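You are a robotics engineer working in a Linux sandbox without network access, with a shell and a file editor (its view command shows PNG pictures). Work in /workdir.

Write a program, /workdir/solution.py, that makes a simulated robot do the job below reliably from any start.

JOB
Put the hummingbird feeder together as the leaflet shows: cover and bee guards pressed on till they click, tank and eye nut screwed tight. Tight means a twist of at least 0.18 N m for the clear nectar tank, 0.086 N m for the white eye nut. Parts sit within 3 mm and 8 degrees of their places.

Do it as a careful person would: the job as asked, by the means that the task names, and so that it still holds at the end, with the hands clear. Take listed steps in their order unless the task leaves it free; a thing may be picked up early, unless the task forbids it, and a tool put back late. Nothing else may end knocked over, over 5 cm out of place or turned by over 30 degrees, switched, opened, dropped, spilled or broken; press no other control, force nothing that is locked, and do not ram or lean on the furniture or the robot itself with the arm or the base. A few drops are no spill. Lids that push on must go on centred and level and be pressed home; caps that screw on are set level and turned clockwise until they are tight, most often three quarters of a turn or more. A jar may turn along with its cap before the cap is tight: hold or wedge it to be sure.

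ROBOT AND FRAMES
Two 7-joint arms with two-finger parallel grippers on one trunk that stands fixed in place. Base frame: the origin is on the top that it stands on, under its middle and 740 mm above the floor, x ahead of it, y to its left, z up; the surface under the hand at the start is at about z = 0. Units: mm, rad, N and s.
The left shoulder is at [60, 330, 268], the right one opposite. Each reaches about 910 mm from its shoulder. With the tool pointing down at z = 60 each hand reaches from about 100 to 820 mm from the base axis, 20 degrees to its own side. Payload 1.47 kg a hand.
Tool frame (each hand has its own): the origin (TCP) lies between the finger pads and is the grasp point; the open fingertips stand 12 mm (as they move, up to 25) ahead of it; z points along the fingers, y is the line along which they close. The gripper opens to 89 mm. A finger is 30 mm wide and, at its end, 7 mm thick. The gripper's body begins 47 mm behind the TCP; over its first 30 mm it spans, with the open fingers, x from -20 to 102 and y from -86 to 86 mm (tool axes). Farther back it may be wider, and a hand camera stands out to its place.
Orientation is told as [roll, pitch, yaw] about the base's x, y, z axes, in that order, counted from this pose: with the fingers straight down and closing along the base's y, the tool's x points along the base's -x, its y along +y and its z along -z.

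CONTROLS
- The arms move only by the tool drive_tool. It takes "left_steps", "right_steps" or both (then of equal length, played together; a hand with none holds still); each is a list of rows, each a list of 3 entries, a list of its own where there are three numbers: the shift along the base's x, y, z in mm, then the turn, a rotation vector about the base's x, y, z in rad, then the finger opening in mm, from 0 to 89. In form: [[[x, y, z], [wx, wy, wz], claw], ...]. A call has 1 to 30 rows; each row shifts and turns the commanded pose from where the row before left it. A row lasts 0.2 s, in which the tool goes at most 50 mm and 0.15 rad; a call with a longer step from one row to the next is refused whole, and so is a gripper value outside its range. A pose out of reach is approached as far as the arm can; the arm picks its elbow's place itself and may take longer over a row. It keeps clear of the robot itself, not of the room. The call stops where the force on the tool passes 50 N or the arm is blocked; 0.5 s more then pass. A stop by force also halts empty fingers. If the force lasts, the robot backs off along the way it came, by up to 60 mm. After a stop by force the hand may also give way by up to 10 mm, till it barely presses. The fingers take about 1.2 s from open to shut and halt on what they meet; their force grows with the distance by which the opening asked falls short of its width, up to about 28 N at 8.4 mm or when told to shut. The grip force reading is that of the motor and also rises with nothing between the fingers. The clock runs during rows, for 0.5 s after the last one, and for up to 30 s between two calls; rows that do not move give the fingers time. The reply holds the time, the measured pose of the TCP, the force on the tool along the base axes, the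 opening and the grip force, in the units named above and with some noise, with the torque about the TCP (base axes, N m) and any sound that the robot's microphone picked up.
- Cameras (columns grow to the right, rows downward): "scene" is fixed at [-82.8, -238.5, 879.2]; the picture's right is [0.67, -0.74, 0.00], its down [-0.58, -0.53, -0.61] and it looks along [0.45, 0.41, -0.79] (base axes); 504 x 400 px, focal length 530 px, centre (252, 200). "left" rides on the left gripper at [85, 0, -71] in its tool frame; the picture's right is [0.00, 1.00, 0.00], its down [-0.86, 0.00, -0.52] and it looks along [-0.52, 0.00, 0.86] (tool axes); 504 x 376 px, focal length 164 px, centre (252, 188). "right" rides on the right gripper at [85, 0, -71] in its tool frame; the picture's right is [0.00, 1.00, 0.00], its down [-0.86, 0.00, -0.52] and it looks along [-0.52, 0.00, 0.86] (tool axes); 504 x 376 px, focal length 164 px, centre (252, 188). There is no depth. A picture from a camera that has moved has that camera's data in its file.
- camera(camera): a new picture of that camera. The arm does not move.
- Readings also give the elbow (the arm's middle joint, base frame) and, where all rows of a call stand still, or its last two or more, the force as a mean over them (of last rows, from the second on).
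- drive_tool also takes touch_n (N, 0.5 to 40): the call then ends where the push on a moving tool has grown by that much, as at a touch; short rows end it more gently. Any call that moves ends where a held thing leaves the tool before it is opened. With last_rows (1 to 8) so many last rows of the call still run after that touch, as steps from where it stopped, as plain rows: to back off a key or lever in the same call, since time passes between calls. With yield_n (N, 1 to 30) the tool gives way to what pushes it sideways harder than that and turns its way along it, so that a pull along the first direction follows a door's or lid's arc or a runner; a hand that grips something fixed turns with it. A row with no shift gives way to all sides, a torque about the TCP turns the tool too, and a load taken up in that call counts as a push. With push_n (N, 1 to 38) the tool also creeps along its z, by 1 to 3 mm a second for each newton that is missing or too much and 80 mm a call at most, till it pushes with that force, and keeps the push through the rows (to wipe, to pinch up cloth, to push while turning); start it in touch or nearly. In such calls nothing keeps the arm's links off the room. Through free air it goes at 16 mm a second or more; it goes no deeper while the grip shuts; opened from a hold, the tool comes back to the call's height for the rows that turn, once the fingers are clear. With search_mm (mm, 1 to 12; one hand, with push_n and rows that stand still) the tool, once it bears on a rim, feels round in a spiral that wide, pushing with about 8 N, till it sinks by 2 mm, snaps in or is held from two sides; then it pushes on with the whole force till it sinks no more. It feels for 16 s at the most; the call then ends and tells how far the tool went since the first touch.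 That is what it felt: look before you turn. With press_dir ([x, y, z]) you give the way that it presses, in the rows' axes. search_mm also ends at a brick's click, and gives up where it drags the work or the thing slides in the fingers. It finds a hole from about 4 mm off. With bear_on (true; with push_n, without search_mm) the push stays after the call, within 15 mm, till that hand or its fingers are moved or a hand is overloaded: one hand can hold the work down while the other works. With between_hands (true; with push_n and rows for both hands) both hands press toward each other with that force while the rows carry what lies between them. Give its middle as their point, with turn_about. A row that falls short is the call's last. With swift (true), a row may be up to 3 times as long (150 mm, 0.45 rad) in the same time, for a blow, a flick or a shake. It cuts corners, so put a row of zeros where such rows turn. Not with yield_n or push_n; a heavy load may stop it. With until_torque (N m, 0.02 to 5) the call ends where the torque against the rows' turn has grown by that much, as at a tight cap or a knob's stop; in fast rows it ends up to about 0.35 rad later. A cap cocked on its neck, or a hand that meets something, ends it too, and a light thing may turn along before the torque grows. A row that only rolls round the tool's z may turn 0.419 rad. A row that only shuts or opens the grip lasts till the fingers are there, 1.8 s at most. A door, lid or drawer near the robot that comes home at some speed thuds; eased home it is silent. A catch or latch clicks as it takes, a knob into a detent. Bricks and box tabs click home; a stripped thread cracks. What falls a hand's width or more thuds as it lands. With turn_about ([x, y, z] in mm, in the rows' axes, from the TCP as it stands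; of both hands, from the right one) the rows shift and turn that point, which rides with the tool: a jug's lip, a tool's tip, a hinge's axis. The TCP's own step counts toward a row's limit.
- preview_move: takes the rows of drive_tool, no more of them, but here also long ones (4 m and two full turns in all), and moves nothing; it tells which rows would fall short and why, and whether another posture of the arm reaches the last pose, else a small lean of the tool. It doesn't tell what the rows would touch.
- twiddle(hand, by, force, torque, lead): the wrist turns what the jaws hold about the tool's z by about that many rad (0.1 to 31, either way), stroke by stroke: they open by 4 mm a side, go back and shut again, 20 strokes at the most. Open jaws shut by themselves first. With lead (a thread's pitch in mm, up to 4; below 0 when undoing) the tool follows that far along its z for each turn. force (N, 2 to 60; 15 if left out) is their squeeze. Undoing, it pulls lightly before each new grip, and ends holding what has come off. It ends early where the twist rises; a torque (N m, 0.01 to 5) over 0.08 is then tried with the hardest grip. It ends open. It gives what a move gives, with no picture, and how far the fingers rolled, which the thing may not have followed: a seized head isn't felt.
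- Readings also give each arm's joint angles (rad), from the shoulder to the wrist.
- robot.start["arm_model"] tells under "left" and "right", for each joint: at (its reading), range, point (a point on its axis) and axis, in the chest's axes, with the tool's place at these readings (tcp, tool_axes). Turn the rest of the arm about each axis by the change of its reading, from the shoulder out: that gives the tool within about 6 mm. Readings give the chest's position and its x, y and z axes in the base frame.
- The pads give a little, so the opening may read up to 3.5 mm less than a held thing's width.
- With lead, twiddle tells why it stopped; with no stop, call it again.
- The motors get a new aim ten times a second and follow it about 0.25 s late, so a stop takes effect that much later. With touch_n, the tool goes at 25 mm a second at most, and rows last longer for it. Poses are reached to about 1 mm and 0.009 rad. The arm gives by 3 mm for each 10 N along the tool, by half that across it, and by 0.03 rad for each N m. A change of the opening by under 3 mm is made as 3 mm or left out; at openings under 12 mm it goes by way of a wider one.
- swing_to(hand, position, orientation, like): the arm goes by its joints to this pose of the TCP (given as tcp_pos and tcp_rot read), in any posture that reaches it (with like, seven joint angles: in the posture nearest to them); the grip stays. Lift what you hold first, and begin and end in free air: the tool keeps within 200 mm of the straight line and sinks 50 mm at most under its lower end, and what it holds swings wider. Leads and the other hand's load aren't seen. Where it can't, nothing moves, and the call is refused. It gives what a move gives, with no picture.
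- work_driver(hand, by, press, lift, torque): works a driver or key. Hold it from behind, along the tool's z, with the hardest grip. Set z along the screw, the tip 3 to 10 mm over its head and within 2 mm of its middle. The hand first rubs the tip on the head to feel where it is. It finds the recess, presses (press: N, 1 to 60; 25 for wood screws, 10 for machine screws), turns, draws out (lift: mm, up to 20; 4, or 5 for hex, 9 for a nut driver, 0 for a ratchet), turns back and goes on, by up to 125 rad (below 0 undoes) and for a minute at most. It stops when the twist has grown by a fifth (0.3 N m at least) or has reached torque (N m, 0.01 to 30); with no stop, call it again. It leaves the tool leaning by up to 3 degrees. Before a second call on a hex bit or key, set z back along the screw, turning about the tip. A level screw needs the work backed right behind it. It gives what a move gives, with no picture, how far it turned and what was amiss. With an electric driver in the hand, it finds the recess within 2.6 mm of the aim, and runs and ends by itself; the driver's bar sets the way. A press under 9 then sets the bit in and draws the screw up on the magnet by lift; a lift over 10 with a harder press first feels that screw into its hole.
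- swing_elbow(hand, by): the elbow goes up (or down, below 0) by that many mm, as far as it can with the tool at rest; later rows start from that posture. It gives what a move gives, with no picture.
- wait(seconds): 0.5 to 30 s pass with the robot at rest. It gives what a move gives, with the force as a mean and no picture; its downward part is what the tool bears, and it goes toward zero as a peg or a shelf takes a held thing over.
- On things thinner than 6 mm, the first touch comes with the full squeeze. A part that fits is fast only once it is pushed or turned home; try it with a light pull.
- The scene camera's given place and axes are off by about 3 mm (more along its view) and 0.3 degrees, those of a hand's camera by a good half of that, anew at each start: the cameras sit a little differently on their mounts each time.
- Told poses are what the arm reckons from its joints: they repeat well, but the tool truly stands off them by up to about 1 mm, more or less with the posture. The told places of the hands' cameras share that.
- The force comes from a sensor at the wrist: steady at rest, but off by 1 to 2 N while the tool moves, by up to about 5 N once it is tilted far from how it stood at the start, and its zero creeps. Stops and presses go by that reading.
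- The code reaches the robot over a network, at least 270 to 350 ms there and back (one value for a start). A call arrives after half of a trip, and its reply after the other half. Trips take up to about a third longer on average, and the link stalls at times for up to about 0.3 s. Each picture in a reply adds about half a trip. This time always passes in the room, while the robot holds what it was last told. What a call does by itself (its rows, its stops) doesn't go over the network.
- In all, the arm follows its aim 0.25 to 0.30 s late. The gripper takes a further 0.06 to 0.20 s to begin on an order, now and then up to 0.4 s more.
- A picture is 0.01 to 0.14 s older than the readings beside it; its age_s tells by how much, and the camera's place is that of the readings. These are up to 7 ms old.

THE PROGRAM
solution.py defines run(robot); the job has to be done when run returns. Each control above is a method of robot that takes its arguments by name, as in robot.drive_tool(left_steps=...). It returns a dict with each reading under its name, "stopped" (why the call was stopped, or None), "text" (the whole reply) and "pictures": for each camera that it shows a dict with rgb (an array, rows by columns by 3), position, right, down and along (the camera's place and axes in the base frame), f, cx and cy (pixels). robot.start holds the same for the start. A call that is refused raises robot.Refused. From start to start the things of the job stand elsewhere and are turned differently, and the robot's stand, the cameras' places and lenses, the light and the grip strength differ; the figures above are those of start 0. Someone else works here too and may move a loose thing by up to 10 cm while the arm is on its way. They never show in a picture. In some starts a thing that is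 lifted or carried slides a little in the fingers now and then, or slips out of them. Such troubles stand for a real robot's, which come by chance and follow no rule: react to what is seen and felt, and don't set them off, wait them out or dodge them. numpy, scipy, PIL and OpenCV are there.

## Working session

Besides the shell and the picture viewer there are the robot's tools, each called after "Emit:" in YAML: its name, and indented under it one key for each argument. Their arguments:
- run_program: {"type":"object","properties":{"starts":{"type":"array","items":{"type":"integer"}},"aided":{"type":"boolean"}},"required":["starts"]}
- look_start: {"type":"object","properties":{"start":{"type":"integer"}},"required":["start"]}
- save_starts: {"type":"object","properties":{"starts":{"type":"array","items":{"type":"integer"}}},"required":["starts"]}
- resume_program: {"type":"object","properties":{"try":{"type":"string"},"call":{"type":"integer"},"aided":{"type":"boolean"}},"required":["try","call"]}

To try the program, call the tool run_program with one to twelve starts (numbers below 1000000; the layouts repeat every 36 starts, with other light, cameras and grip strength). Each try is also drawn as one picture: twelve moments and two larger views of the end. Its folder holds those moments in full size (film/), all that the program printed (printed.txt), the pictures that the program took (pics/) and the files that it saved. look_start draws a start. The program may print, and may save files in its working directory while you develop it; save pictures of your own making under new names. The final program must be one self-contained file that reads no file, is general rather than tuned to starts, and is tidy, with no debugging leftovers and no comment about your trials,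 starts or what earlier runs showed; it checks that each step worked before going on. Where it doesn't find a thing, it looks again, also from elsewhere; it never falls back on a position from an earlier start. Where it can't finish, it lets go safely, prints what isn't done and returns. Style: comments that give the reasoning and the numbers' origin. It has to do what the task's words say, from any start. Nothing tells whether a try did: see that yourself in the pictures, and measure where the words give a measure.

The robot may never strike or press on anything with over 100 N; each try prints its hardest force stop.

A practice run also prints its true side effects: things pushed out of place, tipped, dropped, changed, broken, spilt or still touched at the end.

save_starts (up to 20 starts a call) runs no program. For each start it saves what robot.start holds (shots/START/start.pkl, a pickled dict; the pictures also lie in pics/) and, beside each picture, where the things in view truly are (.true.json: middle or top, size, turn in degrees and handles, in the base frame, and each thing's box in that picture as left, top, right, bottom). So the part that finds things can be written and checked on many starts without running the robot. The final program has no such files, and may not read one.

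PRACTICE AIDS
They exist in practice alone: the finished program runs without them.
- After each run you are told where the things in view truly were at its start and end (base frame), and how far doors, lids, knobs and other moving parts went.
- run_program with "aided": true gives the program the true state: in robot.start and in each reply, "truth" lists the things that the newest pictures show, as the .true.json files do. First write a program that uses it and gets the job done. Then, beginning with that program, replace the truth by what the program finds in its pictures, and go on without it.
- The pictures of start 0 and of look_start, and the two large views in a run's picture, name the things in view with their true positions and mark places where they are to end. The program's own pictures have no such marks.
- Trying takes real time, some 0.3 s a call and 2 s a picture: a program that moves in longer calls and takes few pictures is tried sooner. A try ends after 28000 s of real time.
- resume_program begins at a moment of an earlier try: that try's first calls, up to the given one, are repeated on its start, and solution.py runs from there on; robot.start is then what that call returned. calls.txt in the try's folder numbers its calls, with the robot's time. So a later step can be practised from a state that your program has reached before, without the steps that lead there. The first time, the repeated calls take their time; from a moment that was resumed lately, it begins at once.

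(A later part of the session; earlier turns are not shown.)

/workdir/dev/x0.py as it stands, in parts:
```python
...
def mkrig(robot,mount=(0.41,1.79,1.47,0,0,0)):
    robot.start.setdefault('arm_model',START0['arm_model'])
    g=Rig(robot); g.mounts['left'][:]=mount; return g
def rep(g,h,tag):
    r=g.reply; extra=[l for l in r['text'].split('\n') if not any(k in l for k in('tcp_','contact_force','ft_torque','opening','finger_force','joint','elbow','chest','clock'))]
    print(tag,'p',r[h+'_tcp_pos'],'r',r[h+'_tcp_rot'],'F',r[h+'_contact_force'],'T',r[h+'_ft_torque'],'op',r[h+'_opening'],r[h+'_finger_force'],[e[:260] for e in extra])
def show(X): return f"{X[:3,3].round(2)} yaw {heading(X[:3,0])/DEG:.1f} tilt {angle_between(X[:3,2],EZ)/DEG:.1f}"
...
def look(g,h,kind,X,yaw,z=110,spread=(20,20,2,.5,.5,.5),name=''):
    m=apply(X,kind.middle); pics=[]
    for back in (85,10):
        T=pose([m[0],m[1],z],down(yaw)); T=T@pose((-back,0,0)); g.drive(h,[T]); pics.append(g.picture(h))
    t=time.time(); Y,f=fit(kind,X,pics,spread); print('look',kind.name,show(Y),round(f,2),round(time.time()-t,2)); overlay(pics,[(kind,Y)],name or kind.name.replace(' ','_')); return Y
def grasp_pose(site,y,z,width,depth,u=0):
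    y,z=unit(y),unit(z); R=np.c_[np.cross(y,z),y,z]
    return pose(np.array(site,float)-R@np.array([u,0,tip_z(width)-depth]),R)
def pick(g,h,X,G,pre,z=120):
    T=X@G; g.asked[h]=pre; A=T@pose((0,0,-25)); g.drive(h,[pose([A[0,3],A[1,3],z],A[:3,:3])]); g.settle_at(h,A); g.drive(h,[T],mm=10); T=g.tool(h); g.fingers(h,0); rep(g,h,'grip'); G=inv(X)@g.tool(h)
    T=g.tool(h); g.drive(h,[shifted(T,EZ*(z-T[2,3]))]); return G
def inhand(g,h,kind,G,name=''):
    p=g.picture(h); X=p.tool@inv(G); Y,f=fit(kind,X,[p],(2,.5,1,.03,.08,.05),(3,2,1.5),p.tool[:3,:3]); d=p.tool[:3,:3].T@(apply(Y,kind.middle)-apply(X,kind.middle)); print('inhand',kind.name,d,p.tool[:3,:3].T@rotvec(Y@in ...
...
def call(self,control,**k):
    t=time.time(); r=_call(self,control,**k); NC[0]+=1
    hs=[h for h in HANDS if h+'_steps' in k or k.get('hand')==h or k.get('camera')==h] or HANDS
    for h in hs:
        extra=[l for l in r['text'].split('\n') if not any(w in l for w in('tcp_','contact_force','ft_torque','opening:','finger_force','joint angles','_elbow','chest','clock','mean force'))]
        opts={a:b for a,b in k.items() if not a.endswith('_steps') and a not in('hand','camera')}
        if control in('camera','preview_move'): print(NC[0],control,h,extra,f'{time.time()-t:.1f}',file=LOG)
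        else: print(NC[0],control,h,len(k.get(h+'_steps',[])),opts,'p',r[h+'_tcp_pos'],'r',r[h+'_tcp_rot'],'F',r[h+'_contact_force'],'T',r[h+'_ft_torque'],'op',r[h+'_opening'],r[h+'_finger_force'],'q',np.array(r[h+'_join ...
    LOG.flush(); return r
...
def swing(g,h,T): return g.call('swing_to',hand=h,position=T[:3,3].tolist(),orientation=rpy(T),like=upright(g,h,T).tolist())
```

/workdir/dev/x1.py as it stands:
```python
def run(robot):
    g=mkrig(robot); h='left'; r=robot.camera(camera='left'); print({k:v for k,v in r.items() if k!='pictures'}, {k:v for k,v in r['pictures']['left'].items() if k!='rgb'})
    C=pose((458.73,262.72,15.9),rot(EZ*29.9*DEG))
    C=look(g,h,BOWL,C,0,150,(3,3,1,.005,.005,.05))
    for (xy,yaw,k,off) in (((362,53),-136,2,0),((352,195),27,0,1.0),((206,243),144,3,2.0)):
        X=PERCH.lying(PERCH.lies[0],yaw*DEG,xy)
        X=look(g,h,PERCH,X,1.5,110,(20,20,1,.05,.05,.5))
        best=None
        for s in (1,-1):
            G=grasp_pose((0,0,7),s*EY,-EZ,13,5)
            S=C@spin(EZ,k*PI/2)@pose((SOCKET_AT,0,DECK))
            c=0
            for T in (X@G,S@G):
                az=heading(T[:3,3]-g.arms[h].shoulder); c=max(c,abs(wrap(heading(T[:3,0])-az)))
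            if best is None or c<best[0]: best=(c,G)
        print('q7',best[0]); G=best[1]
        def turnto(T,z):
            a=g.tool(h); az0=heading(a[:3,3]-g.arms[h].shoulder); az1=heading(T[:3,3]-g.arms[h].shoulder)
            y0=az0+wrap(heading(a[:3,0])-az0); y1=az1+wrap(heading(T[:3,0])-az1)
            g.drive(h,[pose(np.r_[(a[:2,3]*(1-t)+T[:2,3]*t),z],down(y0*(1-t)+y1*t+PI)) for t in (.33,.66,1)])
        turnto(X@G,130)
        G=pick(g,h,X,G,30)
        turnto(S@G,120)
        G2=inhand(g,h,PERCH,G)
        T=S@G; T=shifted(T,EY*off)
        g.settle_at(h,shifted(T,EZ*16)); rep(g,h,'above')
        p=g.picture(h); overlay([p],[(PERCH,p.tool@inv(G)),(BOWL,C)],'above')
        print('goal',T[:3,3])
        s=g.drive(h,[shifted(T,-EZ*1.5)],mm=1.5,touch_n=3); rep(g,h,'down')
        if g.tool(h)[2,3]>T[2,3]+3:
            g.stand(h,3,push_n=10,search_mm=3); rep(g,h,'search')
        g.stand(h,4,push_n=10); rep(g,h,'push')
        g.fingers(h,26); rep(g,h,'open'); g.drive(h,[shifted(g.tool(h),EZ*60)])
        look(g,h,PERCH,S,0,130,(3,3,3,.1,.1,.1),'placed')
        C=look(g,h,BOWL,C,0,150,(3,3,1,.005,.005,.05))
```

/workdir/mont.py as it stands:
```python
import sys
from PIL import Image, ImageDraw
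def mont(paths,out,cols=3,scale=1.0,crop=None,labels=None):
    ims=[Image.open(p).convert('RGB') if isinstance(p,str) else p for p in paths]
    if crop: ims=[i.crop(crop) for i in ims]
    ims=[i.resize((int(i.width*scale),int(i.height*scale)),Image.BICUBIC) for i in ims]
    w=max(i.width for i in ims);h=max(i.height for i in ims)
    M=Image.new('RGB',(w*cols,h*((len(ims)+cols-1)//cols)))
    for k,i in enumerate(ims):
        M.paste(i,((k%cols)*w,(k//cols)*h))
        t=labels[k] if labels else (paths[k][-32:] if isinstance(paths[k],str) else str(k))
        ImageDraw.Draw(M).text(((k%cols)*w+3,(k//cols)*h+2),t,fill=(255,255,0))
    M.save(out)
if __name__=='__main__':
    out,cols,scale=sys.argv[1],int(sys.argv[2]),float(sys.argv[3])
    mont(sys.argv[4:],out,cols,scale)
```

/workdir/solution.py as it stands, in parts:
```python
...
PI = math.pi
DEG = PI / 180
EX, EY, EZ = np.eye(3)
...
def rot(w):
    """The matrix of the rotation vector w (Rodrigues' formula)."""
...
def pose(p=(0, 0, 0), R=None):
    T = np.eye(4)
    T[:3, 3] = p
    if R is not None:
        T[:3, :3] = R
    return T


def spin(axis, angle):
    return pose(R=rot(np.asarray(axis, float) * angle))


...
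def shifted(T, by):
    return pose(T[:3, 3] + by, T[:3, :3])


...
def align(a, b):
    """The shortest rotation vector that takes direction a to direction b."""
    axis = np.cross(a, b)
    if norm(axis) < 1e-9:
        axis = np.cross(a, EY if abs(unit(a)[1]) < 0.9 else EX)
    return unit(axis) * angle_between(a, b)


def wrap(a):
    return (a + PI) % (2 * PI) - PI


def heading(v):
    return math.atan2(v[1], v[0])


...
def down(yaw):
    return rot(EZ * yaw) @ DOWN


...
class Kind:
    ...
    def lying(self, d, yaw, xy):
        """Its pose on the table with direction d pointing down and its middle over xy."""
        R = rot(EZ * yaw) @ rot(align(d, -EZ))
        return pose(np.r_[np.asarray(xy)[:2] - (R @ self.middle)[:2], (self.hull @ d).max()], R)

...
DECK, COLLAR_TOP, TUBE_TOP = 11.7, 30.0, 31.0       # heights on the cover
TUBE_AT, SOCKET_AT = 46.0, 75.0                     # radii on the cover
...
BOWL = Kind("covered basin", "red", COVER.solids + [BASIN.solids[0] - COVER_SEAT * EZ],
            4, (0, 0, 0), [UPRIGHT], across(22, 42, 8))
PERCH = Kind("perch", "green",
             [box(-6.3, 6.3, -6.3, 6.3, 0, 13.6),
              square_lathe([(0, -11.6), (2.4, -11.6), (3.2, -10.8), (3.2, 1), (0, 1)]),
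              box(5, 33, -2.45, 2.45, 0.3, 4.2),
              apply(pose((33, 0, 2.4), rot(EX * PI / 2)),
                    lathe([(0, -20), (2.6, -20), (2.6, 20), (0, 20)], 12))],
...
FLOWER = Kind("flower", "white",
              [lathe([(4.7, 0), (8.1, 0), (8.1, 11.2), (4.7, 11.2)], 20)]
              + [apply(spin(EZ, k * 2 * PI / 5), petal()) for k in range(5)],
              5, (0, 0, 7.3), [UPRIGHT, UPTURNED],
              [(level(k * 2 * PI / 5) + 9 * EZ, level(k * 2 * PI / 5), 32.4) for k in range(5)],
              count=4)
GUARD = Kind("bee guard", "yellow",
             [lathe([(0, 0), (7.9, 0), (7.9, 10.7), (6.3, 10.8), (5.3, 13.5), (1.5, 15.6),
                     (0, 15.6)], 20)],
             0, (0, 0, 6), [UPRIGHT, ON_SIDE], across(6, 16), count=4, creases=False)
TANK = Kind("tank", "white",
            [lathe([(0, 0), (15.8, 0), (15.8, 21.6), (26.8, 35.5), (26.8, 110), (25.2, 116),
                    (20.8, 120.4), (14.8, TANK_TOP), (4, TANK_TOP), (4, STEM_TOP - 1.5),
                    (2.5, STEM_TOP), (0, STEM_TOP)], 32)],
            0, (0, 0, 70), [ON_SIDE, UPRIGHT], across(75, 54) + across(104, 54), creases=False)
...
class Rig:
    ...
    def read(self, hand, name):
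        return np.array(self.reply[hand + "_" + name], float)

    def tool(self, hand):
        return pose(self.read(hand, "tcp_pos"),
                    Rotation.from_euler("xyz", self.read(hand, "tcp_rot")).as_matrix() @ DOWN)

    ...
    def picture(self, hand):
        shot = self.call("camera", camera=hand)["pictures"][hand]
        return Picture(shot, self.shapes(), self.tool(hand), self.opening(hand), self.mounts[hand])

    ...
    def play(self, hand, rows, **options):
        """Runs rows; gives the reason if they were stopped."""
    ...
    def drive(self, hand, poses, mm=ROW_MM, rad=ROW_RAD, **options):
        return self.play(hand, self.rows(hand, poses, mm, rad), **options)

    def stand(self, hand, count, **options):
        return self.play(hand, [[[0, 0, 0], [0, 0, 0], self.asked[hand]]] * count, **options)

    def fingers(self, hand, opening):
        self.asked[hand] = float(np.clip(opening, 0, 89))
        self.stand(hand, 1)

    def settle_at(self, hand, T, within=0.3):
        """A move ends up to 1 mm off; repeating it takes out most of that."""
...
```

Emit:
resume_program:
  try: "008_start0"
  call: 36

```text
start 0: the program ran to its end; ended at 132 s after 32 calls; force stops 0; side effects: none; picture: runs/011_start0/film.png
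truly, at the start (base frame, mm): feeder basin middle [456.0, 264.0, 12.0], turned -98.0 degrees; green perch middle [55.0, 174.0, 8.0], turned -32.0 degrees; white feeder flower middle [473.0, 60.0, 6.0], turned 11.0 degrees; green perch middle [206.0, 243.0, 8.0], turned 144.0 degrees; white feeder flower middle [557.0, -33.0, 6.0], turned 31.0 degrees; green perch middle [362.0, 53.0, 8.0], turned -136.0 degrees; white feeder flower middle [427.0, -98.0, 6.0], turned 12.0 degrees; green perch middle [352.0, 195.0, 8.0], turned 27.0 degrees; white feeder flower middle [362.0, -103.0, 6.0], turned -8.0 degrees; red rain hat middle [375.0, 494.0, 15.0], turned -174.0 degrees; green ant moat middle [497.0, 514.0, 11.0], turned 164.0 degrees; feeder cover middle [178.0, 534.0, 16.0], turned 60.0 degrees; yellow bee guard middle [503.0, -26.0, 8.0], turned -118.0 degrees; yellow bee guard middle [423.0, -26.0, 8.0], turned 19.0 degrees; yellow bee guard middle [319.0, -52.0, 8.0], turned 162.0 degrees; yellow bee guard middle [457.0, -160.0, 8.0], turned 108.0 degrees
truly, at the end (base frame, mm): feeder basin middle [459.0, 263.0, 12.0], turned -98.0 degrees; green perch middle [55.0, 174.0, 8.0], turned -32.0 degrees; white feeder flower middle [473.0, 60.0, 6.0], turned 11.0 degrees; green perch middle [206.0, 243.0, 8.0], turned 144.0 degrees; white feeder flower middle [557.0, -33.0, 6.0], turned 31.0 degrees; green perch middle [362.0, 53.0, 8.0], turned -136.0 degrees; white feeder flower middle [427.0, -98.0, 6.0], turned 12.0 degrees; green perch middle [352.0, 195.0, 8.0], turned 27.0 degrees; white feeder flower middle [362.0, -103.0, 6.0], turned -8.0 degrees; red rain hat middle [375.0, 494.0, 15.0], turned -174.0 degrees; green ant moat middle [497.0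, 514.0, 11.0], turned 164.0 degrees; feeder cover middle [459.0, 263.0, 32.0], turned 30.0 degrees; yellow bee guard middle [503.0, -26.0, 8.0], turned -118.0 degrees; yellow bee guard middle [423.0, -26.0, 8.0], turned 19.0 degrees; yellow bee guard middle [319.0, -52.0, 8.0], turned 162.0 degrees; yellow bee guard middle [457.0, -160.0, 8.0], turned 108.0 degrees
 95.70335353658186
q [ 0.09 -0.27  0.1   2.5   0.04  0.91  2.47] sw 2
(420, 260, 170, 2.0) q [ 0.15 -0.27  0.05  2.5   0.01  0.92  1.99] sw 1 None
(420, 260, 170, 1) q [ 0.26 -0.27 -0.06  2.5  -0.02  0.91  1.02] sw -1 None
(420, 260, 170, 0) q [ 0.37 -0.27 -0.17  2.49 -0.06  0.92  0.04] sw -3 None
(420, 260, 170, -1) q [ 0.53 -0.29 -0.33  2.5  -0.11  0.92 -0.91] sw -6 None
(420, 260, 170, -2) q [ 0.66 -0.3  -0.45  2.5  -0.16  0.93 -1.87] sw -8 None
(420, 260, 170, -2.6) q [ 0.74 -0.31 -0.53  2.5  -0.2   0.93 -2.44] sw -10 None
(420, 260, 170, -1) q [ 0.49 -0.28 -0.28  2.5  -0.1   0.92 -0.91] sw -5 None
(420, 260, 170, 1) q [ 0.25 -0.27 -0.05  2.5  -0.03  0.92  1.03] sw -1 None
(420, 260, 170, 2.6) q [ 0.03 -0.28  0.15  2.5   0.05  0.91  2.55] sw 3 None
(420, 260, 170, 2.9) q [-0.01 -0.28  0.2   2.5   0.07  0.91  2.85] sw 3 None
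(420, 260, 170, 1) q [ 0.26 -0.28 -0.07  2.5  -0.03  0.91  1.02] sw -1 None
(420, 260, 170, 0) q [ 0.38 -0.28 -0.17  2.5  -0.07  0.91  0.06] sw -3 None
(360, 50, 130, 0) q [ 0.65 -0.05  0.1   2.4   0.    0.8   0.  ] sw 0 None
(450, -100, 130, 0) q [ 0.75  0.47  0.1   1.71 -0.05  0.97  0.04] sw -3 None
(200, 120, 130, 0) q [ 0.83 -0.67  0.16  2.91  0.13  0.9  -0.1 ] sw 7 None
(260, 330, 130, 0) q [ 0.11 -0.98 -0.13  3.05 -0.13  1.07  0.1 ] sw -8 None
(200, 520, 130, 0) q [-0.55 -0.8  -0.43  2.94 -0.37  0.99  0.29] sw -21 None
(380, 400, 130, 0) q [ 0.03 -0.35 -0.25  2.68 -0.12  0.8   0.08] sw -5 None
(420, 260, 330, 0) q [ 0.24 -0.38 -0.04  2.13 -0.01  1.4   0.02] sw -1 None
(420, 260, 130, 0) q [ 0.23 -0.19 -0.04  2.56 -0.02  0.78  0.01] sw 0 None
(300, 100, 130, 0) q [ 0.55 -0.33  0.21  2.67  0.1   0.79 -0.07] sw 4 None
(420, 260, 130, 0) q [ 0.22 -0.19 -0.03  2.56 -0.01  0.78  0.  ] sw 0 None
(380, 100, 150, 0, (0, -0.8, 0)) q [ 0.79 -0.26 -0.14  3.05  0.11 -0.46 -0.09] sw -2 None
(380, 100, 150, 0, (0, 0, 0)) q [ 0.39 -0.15  0.23  2.44  0.03  0.85 -0.02] sw 2 None
(380, 100, 150, 0, (0, 0.7, 0)) q [ 0.42  0.43  0.23  1.74 -0.06  1.68  0.06] sw -6 None
(380, 100, 150, 0, (0, 0, 0)) q [ 0.38 -0.14  0.24  2.43  0.04  0.85 -0.03] sw 2 None
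(380, 100, 150, 0, (0.8, 0, 0)) q [ 0.49  0.1   0.53  2.29 -0.82  1.28  0.86] sw -3 None
(380, 100, 150, 0, (0, 0, 0)) q [ 0.36 -0.15  0.25  2.44  0.05  0.85 -0.04] sw 2 None
(380, 100, 150, 0, (-0.8, 0, 0)) q [ 0.25  0.08 -0.01  2.3   0.78  1.25 -0.83] sw 0 None
(380, 100, 150, 0, (0, 0, 0)) q [ 0.38 -0.14  0.24  2.44  0.04  0.85 -0.03] sw 2 None
q [ 0.38 -0.14  0.24  2.43  0.05  0.85 -0.03] sw 2
```

```bash
cd /workdir && cat runs/011_start0/printed.txt | head -12 | cut -c1-300; tail -2 runs/011_start0/log.txt
```

```text
[[-3.05  3.05]
 [-2.02  2.06]
 [-3.05  3.05]
 [-0.05  3.16]
 [-3.05  3.05]
 [-1.66  3.11]
 [-3.05  3.05]] [-1.58 -1.55  1.22  2.29  1.31  1.82  2.37] 95.70335353658186
q [ 0.09 -0.27  0.1   2.5   0.04  0.91  2.47] sw 2
(420, 260, 170, 2.0) q [ 0.15 -0.27  0.05  2.5   0.01  0.92  1.99] sw 1 None
(420, 260, 170, 1) q [ 0.26 -0.27 -0.06  2.5  -0.02  0.91  1.02] sw -1 None
(420, 260, 170, 0) q [ 0.37 -0.27 -0.17  2.49 -0.06  0.92  0.04] sw -3 None
(420, 260, 170, -1) q [ 0.53 -0.29 -0.33  2.5  -0.11  0.92 -0.91] sw -6 None
31 drive_tool left 6 {} p [379.6, 99.1, 149.6] r [0.0, -0.003, 2.522] F [0.3, -0.4, 0.2] T [0.05, 0.04, 0.0] op 56.0 0.2 q [ 0.38 -0.14  0.24  2.44  0.04  0.85 -0.03] sw 2 ["left joints allow a turn about the tool's z of: [2.967, -3.142]"] t130.3 1.0
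32 swing_elbow left 0 {'by': 200} p [379.7, 99.3, 149.4] r [0.002, -0.005, 2.522] F [0.4, -0.3, 0.2] T [0.03, 0.07, -0.01] op 56.0 0.1 q [ 0.38 -0.14  0.24  2.43  0.05  0.85 -0.03] sw 2 ['left hand out of reach, approached as far as the arm can: row 1'] t131.4 0.5
```

```bash
cd /workdir && python3 - <<'EOF'
s=open('dev/x1.py').read()
a=s.index("g=mkrig"); b=s.index("    C=pose")
s=s[:a]+"g=mkrig(robot); h='left'; swing(g,h,pose((420,260,170),down(0.5)))\n"+s[b:]
open('dev/x1.py','w').write(s)
s=open('dev/x0.py').read()
s=s.replace("'elbow','chest','clock'))]\n    print(tag","'elbow','chest','clock','right_mean','left_mean'))]\n    print(tag")
s=s.replace("'_elbow','chest','clock','mean force')","'_elbow','chest','clock','mean force','joints allow')")
s=s.replace("T=pose([m[0],m[1],z],down(yaw)); T=T@pose((-back,0,0)); g.drive(h,[T])","T=pose([m[0],m[1],z],down(yaw)); T=T@pose((-back,0,0)); over(g,h,T,z)")
s+='''
def over(g,h,T,z):
    a=g.tool(h); sh=g.arms[h].shoulder; az0=heading(a[:3,3]-sh); az1=heading(T[:3,3]-sh)
    def yw(T): return heading((rot(align(T[:3,2],-EZ))@T[:3,:3])[:,0])
    y0=az0+wrap(yw(a)-az0); y1=az1+wrap(yw(T)-az1); t0,t1=align(-EZ,a[:3,2]),align(-EZ,T[:3,2])
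    P=[shifted(a,EZ*(z-a[2,3]))] if z>a[2,3]+2 else []
    g.drive(h,P+[pose(np.r_[(a[:2,3]*(1-t)+T[:2,3]*t),z],rot(t0*(1-t)+t1*t)@down(y0*(1-t)+y1*t+PI)) for t in (.33,.66,1)])
def q7(g,h,T): return abs(wrap(heading(T[:3,0])-heading(T[:3,3]-g.arms[h].shoulder)))
'''
open('dev/x0.py','w').write(s)
s=open('dev/x1.py').read()
a=s.index("        def turnto"); b=s.index("        turnto(X@G,130)")
s=s[:a]+"        def turnto(T,z): over(g,h,T,z)\n"+s[b:]
s=s.replace("look(g,h,BOWL,C,0,150","look(g,h,BOWL,C,2.0,150").replace("look(g,h,PERCH,S,0,130","look(g,h,PERCH,S,2.0,130").replace("X,1.5,110","X,2.0,110")
open('dev/x1.py','w').write(s)
EOF
cat src/[1-5]0*.py dev/x0.py dev/x1.py > solution.py
```

```text
(no output)
```

Emit:
resume_program:
  try: "008_start0"
  call: 36

```text
start 0: the program ran to its end; ended at 213 s after 100 calls; force stops 0; side effects: none; picture: runs/012_start0/film.png
truly, at the start (base frame, mm): feeder basin middle [456.0, 264.0, 12.0], turned -98.0 degrees; green perch middle [55.0, 174.0, 8.0], turned -32.0 degrees; white feeder flower middle [473.0, 60.0, 6.0], turned 11.0 degrees; green perch middle [206.0, 243.0, 8.0], turned 144.0 degrees; white feeder flower middle [557.0, -33.0, 6.0], turned 31.0 degrees; green perch middle [362.0, 53.0, 8.0], turned -136.0 degrees; white feeder flower middle [427.0, -98.0, 6.0], turned 12.0 degrees; green perch middle [352.0, 195.0, 8.0], turned 27.0 degrees; white feeder flower middle [362.0, -103.0, 6.0], turned -8.0 degrees; red rain hat middle [375.0, 494.0, 15.0], turned -174.0 degrees; green ant moat middle [497.0, 514.0, 11.0], turned 164.0 degrees; feeder cover middle [178.0, 534.0, 16.0], turned 60.0 degrees; yellow bee guard middle [503.0, -26.0, 8.0], turned -118.0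 degrees; yellow bee guard middle [423.0, -26.0, 8.0], turned 19.0 degrees; yellow bee guard middle [319.0, -52.0, 8.0], turned 162.0 degrees; yellow bee guard middle [457.0, -160.0, 8.0], turned 108.0 degrees
truly, at the end (base frame, mm): feeder basin middle [460.0, 269.0, 12.0], turned -97.0 degrees; green perch middle [55.0, 174.0, 8.0], turned -32.0 degrees; white feeder flower middle [473.0, 60.0, 6.0], turned 11.0 degrees; green perch middle [206.0, 243.0, 8.0], turned 144.0 degrees; white feeder flower middle [557.0, -33.0, 6.0], turned 31.0 degrees; green perch middle [383.0, 223.0, 29.0], turned -149.0 degrees; white feeder flower middle [427.0, -98.0, 6.0], turned 12.0 degrees; green perch middle [538.0, 315.0, 29.0], turned 31.0 degrees; white feeder flower middle [362.0, -103.0, 6.0], turned -8.0 degrees; red rain hat middle [375.0, 494.0, 15.0], turned -174.0 degrees; green ant moat middle [497.0, 514.0, 11.0], turned 164.0 degrees; feeder cover middle [460.0, 269.0, 32.0], turned 31.0 degrees; yellow bee guard middle [503.0, -26.0, 8.0], turned -118.0 degrees; yellow bee guard middle [423.0, -26.0, 8.0], turned 19.0 degrees; yellow bee guard middle [319.0, -52.0, 8.0], turned 162.0 degrees; yellow bee guard middle [457.0, -160.0, 8.0], turned 108.0 degrees
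25.3, 55.2] r [0.002, 0.007, -2.614] F [-1.0, 1.1, 9.3] T [0.11, 0.11, 0.01] op 12.8 28.0 []
open p [395.8, 225.3, 55.3] r [0.002, 0.007, -2.614] F [0.5, 0.0, 0.3] T [-0.01, 0.07, -0.01] op 25.9 0.3 []
look perch [395.15 224.97  28.63] yaw -150.1 tilt 0.7 0.98 0.01
look covered basin [459.44 263.26  16.1 ] yaw 30.7 tilt 0.2 0.92 0.03
look perch [339.36 188.83  12.64] yaw 28.2 tilt 21.0 0.81 0.01
q7 0.93462589526212
grip p [348.0, 193.3, 38.3] r [-0.008, -0.365, -2.646] F [0.5, -0.7, 0.2] T [0.09, 0.06, -0.05] op 13.1 27.8 []
inhand perch [-0.51  0.44  0.3 ] [0.48 0.78 0.05] 0.88
above p [524.5, 302.7, 70.8] r [-0.009, 0.003, -2.607] F [0.3, -0.3, 0.2] T [0.03, 0.04, -0.01] op 13.1 27.6 []
goal [523.82 302.45  55.29]
down p [523.8, 302.0, 68.3] r [-0.009, 0.003, -2.607] F [0.2, 0.0, 0.8] T [-0.02, 0.01, -0.01] op 13.1 27.8 ["stopped in row 4 (left hand): the force on the tool changed by as much as was asked; the commanded pose now lies on the row's line, as far along as the tool got"]
search p [522.7, 306.6, 61.9] r [-0.002, 0.005, -2.604] F [-0.2, -0.2, -0.4] T [0.02, -0.04, -0.01] op 12.8 27.9 ['the left tool went since the first touch: [-2.3, 4.0, -5.5]', 'stopped in row 3 (left hand): it sank and bears again, or is held from two sides; the commanded pose is now the measured one']
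push p [524.8, 307.3, 55.2] r [0.0, 0.005, -2.604] F [-1.9, 0.4, 10.2] T [0.02, 0.22, -0.03] op 12.8 28.5 []
open p [524.6, 306.9, 56.0] r [0.0, 0.005, -2.604] F [0.4, -0.3, 0.3] T [0.04, 0.06, -0.01] op 25.9 0.1 []
look perch [524.99 307.4   28.97] yaw 31.1 tilt 5.6 0.93 0.01
look covered basin [460.03 269.07  15.97] yaw 30.8 tilt 0.2 0.86 0.02
look perch [217.7  235.4   12.29] yaw 144.0 tilt 20.1 0.97 0.01
q7 2.386118348935385
grip p [211.1, 243.4, 128.1] r [-0.037, 0.175, 2.288] F [0.2, -0.1, 0.6] T [0.02, 0.03, 0.0] op 0.0 22.4 []
inhand perch [1.59 0.01 0.16] [ 0.29  9.81 -1.79] 0.28
above p [479.5, 230.8, 156.1] r [0.047, -0.164, -1.26] F [0.4, -0.4, 0.3] T [0.06, 0.05, -0.01] op 0.0 22.6 []
goal [479.89 230.62 139.72]
down p [479.6, 230.2, 137.4] r [0.047, -0.164, -1.262] F [0.2, -0.1, 0.2] T [0.02, 0.01, 0.0] op 0.0 22.9 []
push p [480.8, 228.2, 121.2] r [0.047, -0.164, -1.262] F [0.4, -0.3, 0.2] T [0.04, 0.04, 0.01] op 0.0 23.3 []
open p [480.8, 228.1, 121.4] r [0.047, -0.164, -1.262] F [0.3, -0.4, 0.3] T [0.07, 0.04, 0.0] op 25.9 0.0 []
look perch [497.47 206.64  29.99] yaw -57.3 tilt 5.4 0.05 0.01
look covered basin [460.23 268.88  15.98] yaw 30.7 tilt 0.2 0.87 0.03
```

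```bash
cd /workdir && cat runs/012_start0/printed.txt | head -24 | cut -c1-400; ls runs/012_start0
```

```text
look covered basin [459.04 263.2   15.99] yaw 30.0 tilt 0.0 0.97 0.03
look perch [371.76  62.54  12.43] yaw -135.9 tilt 21.1 0.98 0.01
q7 1.5016517535773195
grip p [365.6, 55.8, 37.8] r [0.0, 0.374, -2.37] F [0.1, -0.3, 0.3] T [0.0, 0.0, 0.0] op 12.8 28.1 []
inhand perch [-0.85  0.45  0.3 ] [ 1.19 -1.3  -0.98] 0.74
above p [395.1, 225.1, 70.2] r [-0.002, 0.01, -2.616] F [0.2, -0.8, 0.7] T [0.1, 0.02, -0.01] op 12.8 28.2 []
goal [394.86 225.57  54.61]
down p [395.4, 225.7, 55.6] r [-0.002, 0.01, -2.616] F [0.3, -0.8, 0.9] T [0.09, 0.07, 0.0] op 12.8 27.2 ["stopped in row 12 (left hand): the force on the tool changed by as much as was asked; the commanded pose now lies on the row's line, as far along as the tool got"]
push p [396.0, 225.3, 55.2] r [0.002, 0.007, -2.614] F [-1.0, 1.1, 9.3] T [0.11, 0.11, 0.01] op 12.8 28.0 []
open p [395.8, 225.3, 55.3] r [0.002, 0.007, -2.614] F [0.5, 0.0, 0.3] T [-0.01, 0.07, -0.01] op 25.9 0.3 []
look perch [395.15 224.97  28.63] yaw -150.1 tilt 0.7 0.98 0.01
look covered basin [459.44 263.26  16.1 ] yaw 30.7 tilt 0.2 0.92 0.03
look perch [339.36 188.83  12.64] yaw 28.2 tilt 21.0 0.81 0.01
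q7 0.93462589526212
grip p [348.0, 193.3, 38.3] r [-0.008, -0.365, -2.646] F [0.5, -0.7, 0.2] T [0.09, 0.06, -0.05] op 13.1 27.8 []
inhand perch [-0.51  0.44  0.3 ] [0.48 0.78 0.05] 0.88
above p [524.5, 302.7, 70.8] r [-0.009, 0.003, -2.607] F [0.3, -0.3, 0.2] T [0.03, 0.04, -0.01] op 13.1 27.6 []
goal [523.82 302.45  55.29]
down p [523.8, 302.0, 68.3] r [-0.009, 0.003, -2.607] F [0.2, 0.0, 0.8] T [-0.02, 0.01, -0.01] op 13.1 27.8 ["stopped in row 4 (left hand): the force on the tool changed by as much as was asked; the commanded pose now lies on the row's line, as far along as the tool got"]
search p [522.7, 306.6, 61.9] r [-0.002, 0.005, -2.604] F [-0.2, -0.2, -0.4] T [0.02, -0.04, -0.01] op 12.8 27.9 ['the left tool went since the first touch: [-2.3, 4.0, -5.5]', 'stopped in row 3 (left hand): it sank and bears again, or is held from two sides; the commanded pose is now the measured one']
push p [524.8, 307.3, 55.2] r [0.0, 0.005, -2.604] F [-1.9, 0.4, 10.2] T [0.02, 0.22, -0.03] op 12.8 28.5 []
open p [524.6, 306.9, 56.0] r [0.0, 0.005, -2.604] F [0.4, -0.3, 0.3] T [0.04, 0.06, -0.01] op 25.9 0.1 []
look perch [524.99 307.4   28.97] yaw 31.1 tilt 5.6 0.93 0.01
look covered basin [460.03 269.07  15.97] yaw 30.8 tilt 0.2 0.86 0.02
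calls.txt
film
film.png
log.txt
ov01_covered_basin.png
ov02_perch.png
ov03_held_perch.png
ov04_above.png
ov05_placed.png
ov06_covered_basin.png
ov07_perch.png
ov08_held_perch.png
ov09_above.png
ov10_placed.png
ov11_covered_basin.png
ov12_perch.png
ov13_held_perch.png
ov14_above.png
ov15_placed.png
ov16_covered_basin.png
pics
printed.txt
solution.py
```

```bash
cd /workdir/runs/012_start0 && python3 ../../mont.py ../../v/a.png 3 0.9 ov0[1-9]*.png ov1[01]*.png; grep -n "out of reach\|stopped" log.txt | cut -c1-420 | tail -12 | head -5
```

```text
54:54 drive_tool left 12 {'touch_n': 3} p [523.8, 302.0, 68.3] r [-0.009, 0.003, -2.607] F [0.2, 0.0, 0.8] T [-0.02, 0.01, -0.01] op 13.1 27.8 q [ 0.11  0.24 -0.05  2.25  0.01  0.65  0.59] sw 1 ["stopped in row 4 (left hand): the force on the tool changed by as much as was asked; the commanded pose now lies on the row's line, as far along as the tool got"] t140.8 1.4
55:55 drive_tool left 3 {'push_n': 10, 'search_mm': 3} p [522.7, 306.6, 61.9] r [-0.002, 0.005, -2.604] F [-0.2, -0.2, -0.4] T [0.02, -0.04, -0.01] op 12.8 27.9 q [ 0.1   0.24 -0.05  2.27  0.02  0.63  0.58] sw 1 ['the left tool went since the first touch: [-2.3, 4.0, -5.5]', 'stopped in row 3 (left hand): it sank and bears again, or is held from two sides; the commanded pose is now the measured one'] t149.8 10.4
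67:67 drive_tool left 8 {} p [191.5, 316.9, 110.3] r [0.0, 0.002, 1.998] F [0.6, -0.3, 0.1] T [0.04, 0.08, 0.0] op 25.9 0.1 q [ 0.92 -2.02 -0.92  3.16 -0.91  2.   -0.21] sw -105 ['left hand out of reach, approached as far as the arm can: row 8 (row 8: joint 2, 4 at its end (1 is at the shoulder); short by 22.0 mm and 0.0 rad)'] t167.8 1.8
71:71 drive_tool left 7 {} p [206.5, 246.2, 131.3] r [-0.045, 0.168, 2.253] F [0.0, -0.2, 0.1] T [0.01, 0.0, 0.0] op 25.9 0.1 q [ 1.31 -2.02 -0.84  3.16 -0.95  1.87  0.4 ] sw -104 ['left hand out of reach, approached as far as the arm can: row 5 (row 5: joint 2, 4 at its end (1 is at the shoulder); short by 2.0 mm and 0.105 rad)'] t171.9 1.1
72:72 drive_tool left 3 {} p [206.9, 245.8, 130.8] r [-0.046, 0.166, 2.26] F [0.5, 0.0, -0.1] T [-0.01, 0.06, -0.01] op 30.1 0.1 q [ 1.32 -2.01 -0.84  3.16 -0.95  1.87  0.41] sw -104 ['left hand out of reach, approached as far as the arm can: row 1 (row 1: joint 2, 4 at its end (1 is at the shoulder); short by 5.0 mm and 0.087 rad)'] t173.5 0.8
```

View /workdir/v/a.png

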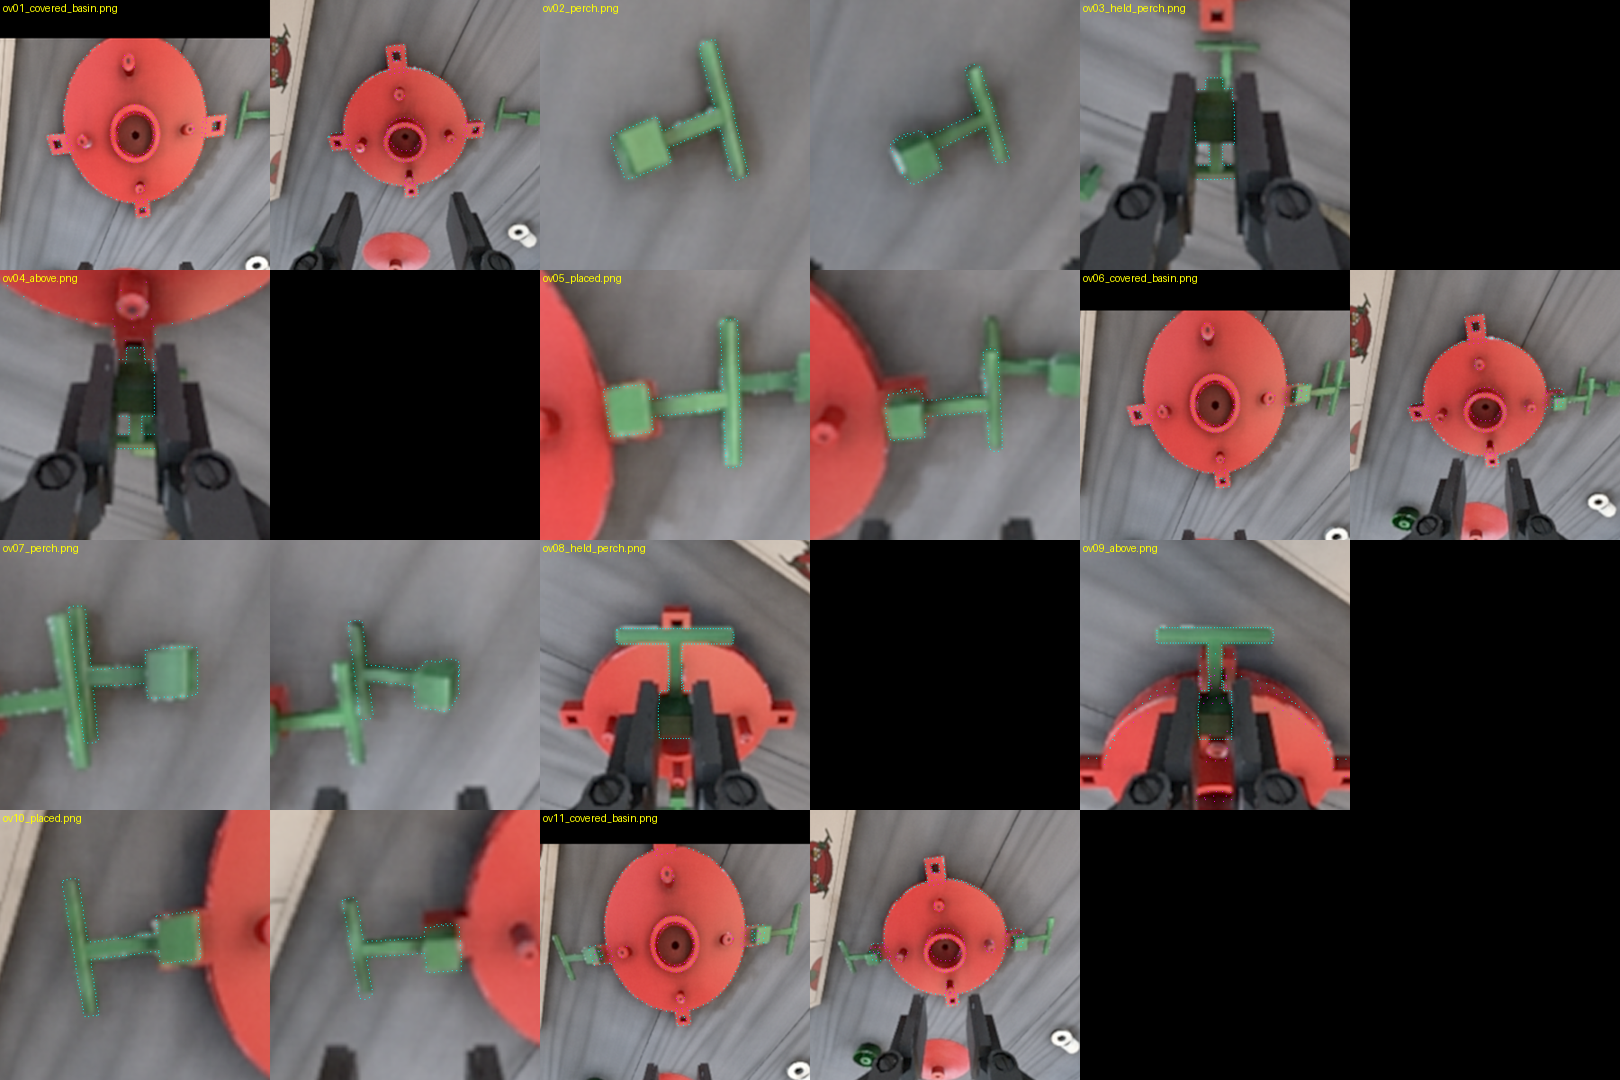

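```bash
cd /workdir && sed -n 63,66p runs/012_start0/log.txt | cut -c1-150; sed -n 99,103p runs/012_start0/calls.txt; cat >> dev/x0.py <<'EOF'
def put(g,h,T,up,off=(0,0),push=(),touch=3,z=120,rel=None,search=True):
    over(g,h,T,z); T=shifted(T,np.r_[off,0]); g.settle_at(h,shifted(T,EZ*up)); print('goal',T[:3,3]); rep(g,h,'above')
    g.drive(h,[shifted(T,-EZ*3)],mm=1.5,touch_n=touch); rep(g,h,'down')
    for f in push:
        n=len(g.sounds); g.stand(h,5,push_n=f); rep(g,h,f'push {f}')
        if len(g.sounds)>n: break
    if rel: g.fingers(h,rel); rep(g,h,'open'); g.drive(h,[shifted(g.tool(h),EZ*60)])
EOF
cat > dev/x3.py <<'EOF'
def run(robot):
    g=mkrig(robot); h='left'
    C=pose((460.03,269.07,16),rot(EZ*30.8*DEG))
    for (fxy,yaw,gxy,k,off) in (((473,60),11,(423,-26),2,0),((427,-98),12,(319,-52),1,1.5)):
        X=FLOWER.lying(FLOWER.lies[0],yaw*DEG,fxy)
        X=look(g,h,FLOWER,X,1.5,110,(20,20,1,.01,.01,.5))
        G=min((grasp_pose(c,s*a,-EZ,w,4.5) for c,a,w in FLOWER.grips for s in (1,-1)),key=lambda G:q7(g,h,X@G))
        over(g,h,X@G,120); G=pick(g,h,X,G,44); inhand(g,h,FLOWER,G)
        S=C@spin(EZ,k*PI/2)@pose((TUBE_AT,0,DECK))
        S=min((S@spin(EZ,a-heading(G[:3,0])) for a in (0,PI)),key=lambda S:q7(g,h,S@G))
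        put(g,h,S@G,24,(0,off*1.5),(6,),rel=40)
        look(g,h,FLOWER,S,2.0,130,(3,3,3,.1,.1,.1),'placed')
        C=look(g,h,BOWL,C,2.0,150,(3,3,1,.005,.005,.05))
        X=GUARD.lying(GUARD.lies[0],0,gxy); X=look(g,h,GUARD,X,1.5,110,(20,20,1,.01,.01,.01))
        G=min((grasp_pose(c,s*a,-EZ,w,4) for c,a,w in GUARD.grips for s in (1,-1)),key=lambda G:q7(g,h,X@G))
        over(g,h,X@G,120); G=pick(g,h,X,G,30); inhand(g,h,GUARD,G)
        S=C@spin(EZ,k*PI/2)@pose((TUBE_AT,0,DECK+11.2))
        S=min((S@spin(EZ,a-heading(G[:3,0])) for a in (0,PI)),key=lambda S:q7(g,h,S@G))
        put(g,h,S@G,13,(0,off),(5,9,14,20,28,36),rel=28)
        look(g,h,GUARD,S,2.0,130,(3,3,3,.1,.1,.1),'placed')
        C=look(g,h,BOWL,C,2.0,150,(3,3,1,.005,.005,.05))
    X=pose((362,643,5)); over(g,h,pose((330,560,260),down(2.5)),260); X=look(g,h,TANK,X,-0.8,240,(5,5,1,.03,.03,.01))
    G=min((grasp_pose((0,0,108),s*a,-EZ,54,5) for c,a,w in TANK.grips for s in (1,-1)),key=lambda G:q7(g,h,X@G)); print('G',G[:3,3])
    over(g,h,X@G,240); G=pick(g,h,X,G,70,240); inhand(g,h,TANK,G)
    S=C@pose((0,0,DECK)); az=heading(C[:3,3]-g.arms[h].shoulder)
    S=pose(S[:3,3],rot(EZ*(az+2.6-heading(G[:3,0]))))
    put(g,h,S@G,25,(0,0),(8,),z=240); print('NC',NC)
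    for i in range(12):
        s=g.play(h,[[[0,0,0],[0,0,-0.1],0]]*4,push_n=8,until_torque=0.1); rep(g,h,'turn')
        if s: break
    g.picture(h)
EOF
cat src/[1-5]0*.py dev/x0.py dev/x3.py > solution.py
```

```text
63 drive_tool left 4 {} p [422.9, 341.3, 149.6] r [0.002, 0.007, 2.0] F [0.5, -0.2, 0.1] T [0.02, 0.06, -0.01] op 25.9 0.0 q [-0.01 -0.25 -0.03  2.54 
64 camera left ['taken'] 0.5
65 drive_tool left 3 {} p [457.2, 271.2, 150.3] r [0.004, -0.003, 1.998] F [0.3, -0.3, 0.2] T [0.03, 0.03, 0.0] op 25.9 0.1 q [ 0.07 -0.12  0.07  2.41
66 camera left ['taken'] 0.5
99 162.3 s drive_tool
100 162.6 s camera
101 164.1 s drive_tool
102 164.4 s camera
103 167.8 s drive_tool
```

Emit:
resume_program:
  try: "012_start0"
  call: 102

```text
start 0: the program ran to its end; ended at 407 s after 166 calls; force stops 0; side effects: feeder tank is still touched; picture: runs/013_start0/film.png
truly, at the start (base frame, mm): feeder basin middle [456.0, 264.0, 12.0], turned -98.0 degrees; green perch middle [55.0, 174.0, 8.0], turned -32.0 degrees; white feeder flower middle [473.0, 60.0, 6.0], turned 11.0 degrees; green perch middle [206.0, 243.0, 8.0], turned 144.0 degrees; white feeder flower middle [557.0, -33.0, 6.0], turned 31.0 degrees; green perch middle [362.0, 53.0, 8.0], turned -136.0 degrees; white feeder flower middle [427.0, -98.0, 6.0], turned 12.0 degrees; green perch middle [352.0, 195.0, 8.0], turned 27.0 degrees; white feeder flower middle [362.0, -103.0, 6.0], turned -8.0 degrees; red rain hat middle [375.0, 494.0, 15.0], turned -174.0 degrees; green ant moat middle [497.0, 514.0, 11.0], turned 164.0 degrees; feeder cover middle [178.0, 534.0, 16.0], turned 60.0 degrees; yellow bee guard middle [503.0, -26.0, 8.0], turned -118.0 degrees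; yellow bee guard middle [423.0, -26.0, 8.0], turned 19.0 degrees; yellow bee guard middle [319.0, -52.0, 8.0], turned 162.0 degrees; yellow bee guard middle [457.0, -160.0, 8.0], turned 108.0 degrees
truly, at the end (base frame, mm): feeder basin middle [467.0, 267.0, 12.0], turned -99.0 degrees; green perch middle [55.0, 174.0, 8.0], turned -32.0 degrees; white feeder flower middle [427.0, 246.0, 34.0], turned 82.0 degrees; green perch middle [206.0, 243.0, 8.0], turned 144.0 degrees; white feeder flower middle [557.0, -33.0, 6.0], turned 31.0 degrees; green perch middle [388.0, 223.0, 29.0], turned -151.0 degrees; white feeder flower middle [446.0, 307.0, 34.0], turned -9.0 degrees; green perch middle [546.0, 311.0, 29.0], turned 29.0 degrees; white feeder flower middle [362.0, -103.0, 6.0], turned -8.0 degrees; red rain hat middle [375.0, 494.0, 15.0], turned -174.0 degrees; green ant moat middle [497.0, 514.0, 11.0], turned 164.0 degrees; feeder cover middle [467.0, 267.0, 32.0], turned 29.0 degrees; yellow bee guard middle [503.0, -26.0, 8.0], turned -118.0 degrees; yellow bee guard middle [427.0, 245.0, 47.0], turned 96.0 degrees; yellow bee guard middle [445.0, 307.0, 47.0], turned 161.0 degrees; yellow bee guard middle [457.0, -160.0, 8.0], turned 108.0 degrees
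p 15.7 28.6 []
push 20 p [442.3, 308.7, 66.0] r [0.007, 0.002, 2.115] F [-3.2, 0.0, 16.8] T [0.03, 0.13, 0.0] op 15.7 27.7 ['heard: snap']
open p [442.0, 309.0, 66.0] r [0.007, 0.0, 2.115] F [0.5, -0.1, 0.1] T [0.01, 0.06, 0.0] op 27.5 0.0 []
look bee guard [442.32 309.16  39.48] yaw 1.2 tilt 4.8 0.9 0.01
look covered basin [465.94 269.04  16.03] yaw 30.7 tilt 0.2 0.86 0.03
look tank [361.29 641.79   3.18] yaw -0.1 tilt 0.3 0.55 0.01
G [  0.     0.   124.97]
grip p [361.1, 642.6, 128.7] r [-0.006, -0.007, -2.353] F [0.2, -0.6, 2.5] T [-0.02, 0.11, 0.02] op 53.8 27.4 []
inhand tank [ 1.57 -0.74 -0.19] [-0.76 -0.16 -0.68] 0.65
goal [465.35 268.1  153.24]
above p [465.6, 268.2, 178.1] r [-0.002, 0.002, -0.686] F [0.2, -0.4, -0.3] T [0.05, 0.01, 0.02] op 53.8 27.6 []
down p [465.6, 268.1, 161.6] r [-0.006, 0.002, -0.686] F [0.1, -0.1, 0.8] T [-0.09, 0.11, 0.01] op 53.8 27.2 ["stopped in row 14 (left hand): the force on the tool changed by as much as was asked; the commanded pose now lies on the row's line, as far along as the tool got"]
push 8 p [466.5, 268.3, 161.4] r [-0.009, 0.0, -0.688] F [0.6, 0.5, 7.2] T [-0.17, 0.36, -0.03] op 53.8 27.2 []
NC [153]
turn p [466.5, 267.8, 161.1] r [-0.01, -0.002, -1.082] F [0.4, -0.1, 8.6] T [-0.09, 0.47, 0.03] op 53.8 27.6 []
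turn p [466.3, 267.5, 160.7] r [-0.011, -0.002, -1.484] F [-0.5, -1.0, 8.2] T [0.07, 0.6, 0.03] op 53.8 27.2 []
turn p [466.2, 267.9, 160.5] r [-0.009, 0.003, -1.887] F [-0.4, -1.3, 7.7] T [0.16, 0.53, 0.05] op 53.8 27.6 []
turn p [465.9, 267.9, 160.2] r [-0.011, 0.003, -2.285] F [-1.6, -1.4, 7.9] T [0.32, 0.32, 0.05] op 53.8 27.6 []
turn p [466.4, 268.0, 159.8] r [-0.01, 0.007, -2.688] F [-1.1, 0.0, 6.8] T [0.2, 0.01, 0.03] op 53.8 27.3 []
turn p [466.4, 268.3, 159.6] r [-0.011, 0.005, -3.089] F [-1.5, 0.7, 6.9] T [0.23, -0.05, 0.04] op 53.8 27.2 []
turn p [466.6, 268.4, 159.3] r [-0.01, 0.005, 2.796] F [0.4, 0.9, 6.5] T [0.23, -0.03, 0.03] op 53.8 27.3 []
turn p [466.9, 268.7, 159.4] r [-0.011, 0.004, 2.398] F [0.0, 1.6, 8.1] T [0.13, -0.13, 0.04] op 53.8 27.3 []
turn p [466.9, 268.4, 159.1] r [-0.012, 0.002, 2.0] F [0.8, 0.4, 6.3] T [-0.04, -0.06, 0.04] op 53.8 26.8 []
turn p [467.1, 267.7, 158.7] r [-0.011, -0.002, 1.593] F [0.4, 0.5, 6.8] T [-0.1, 0.05, 0.05] op 53.8 27.9 []
turn p [467.3, 267.9, 158.4] r [-0.01, -0.003, 1.196] F [0.8, -1.1, 6.1] T [0.02, -0.17, 0.04] op 53.8 27.7 []
turn p [467.3, 267.6, 158.2] r [-0.011, -0.005, 0.797] F [-0.9, 0.2, 8.7] T [-0.08, 0.06, 0.03] op 53.8 27.5 []
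```

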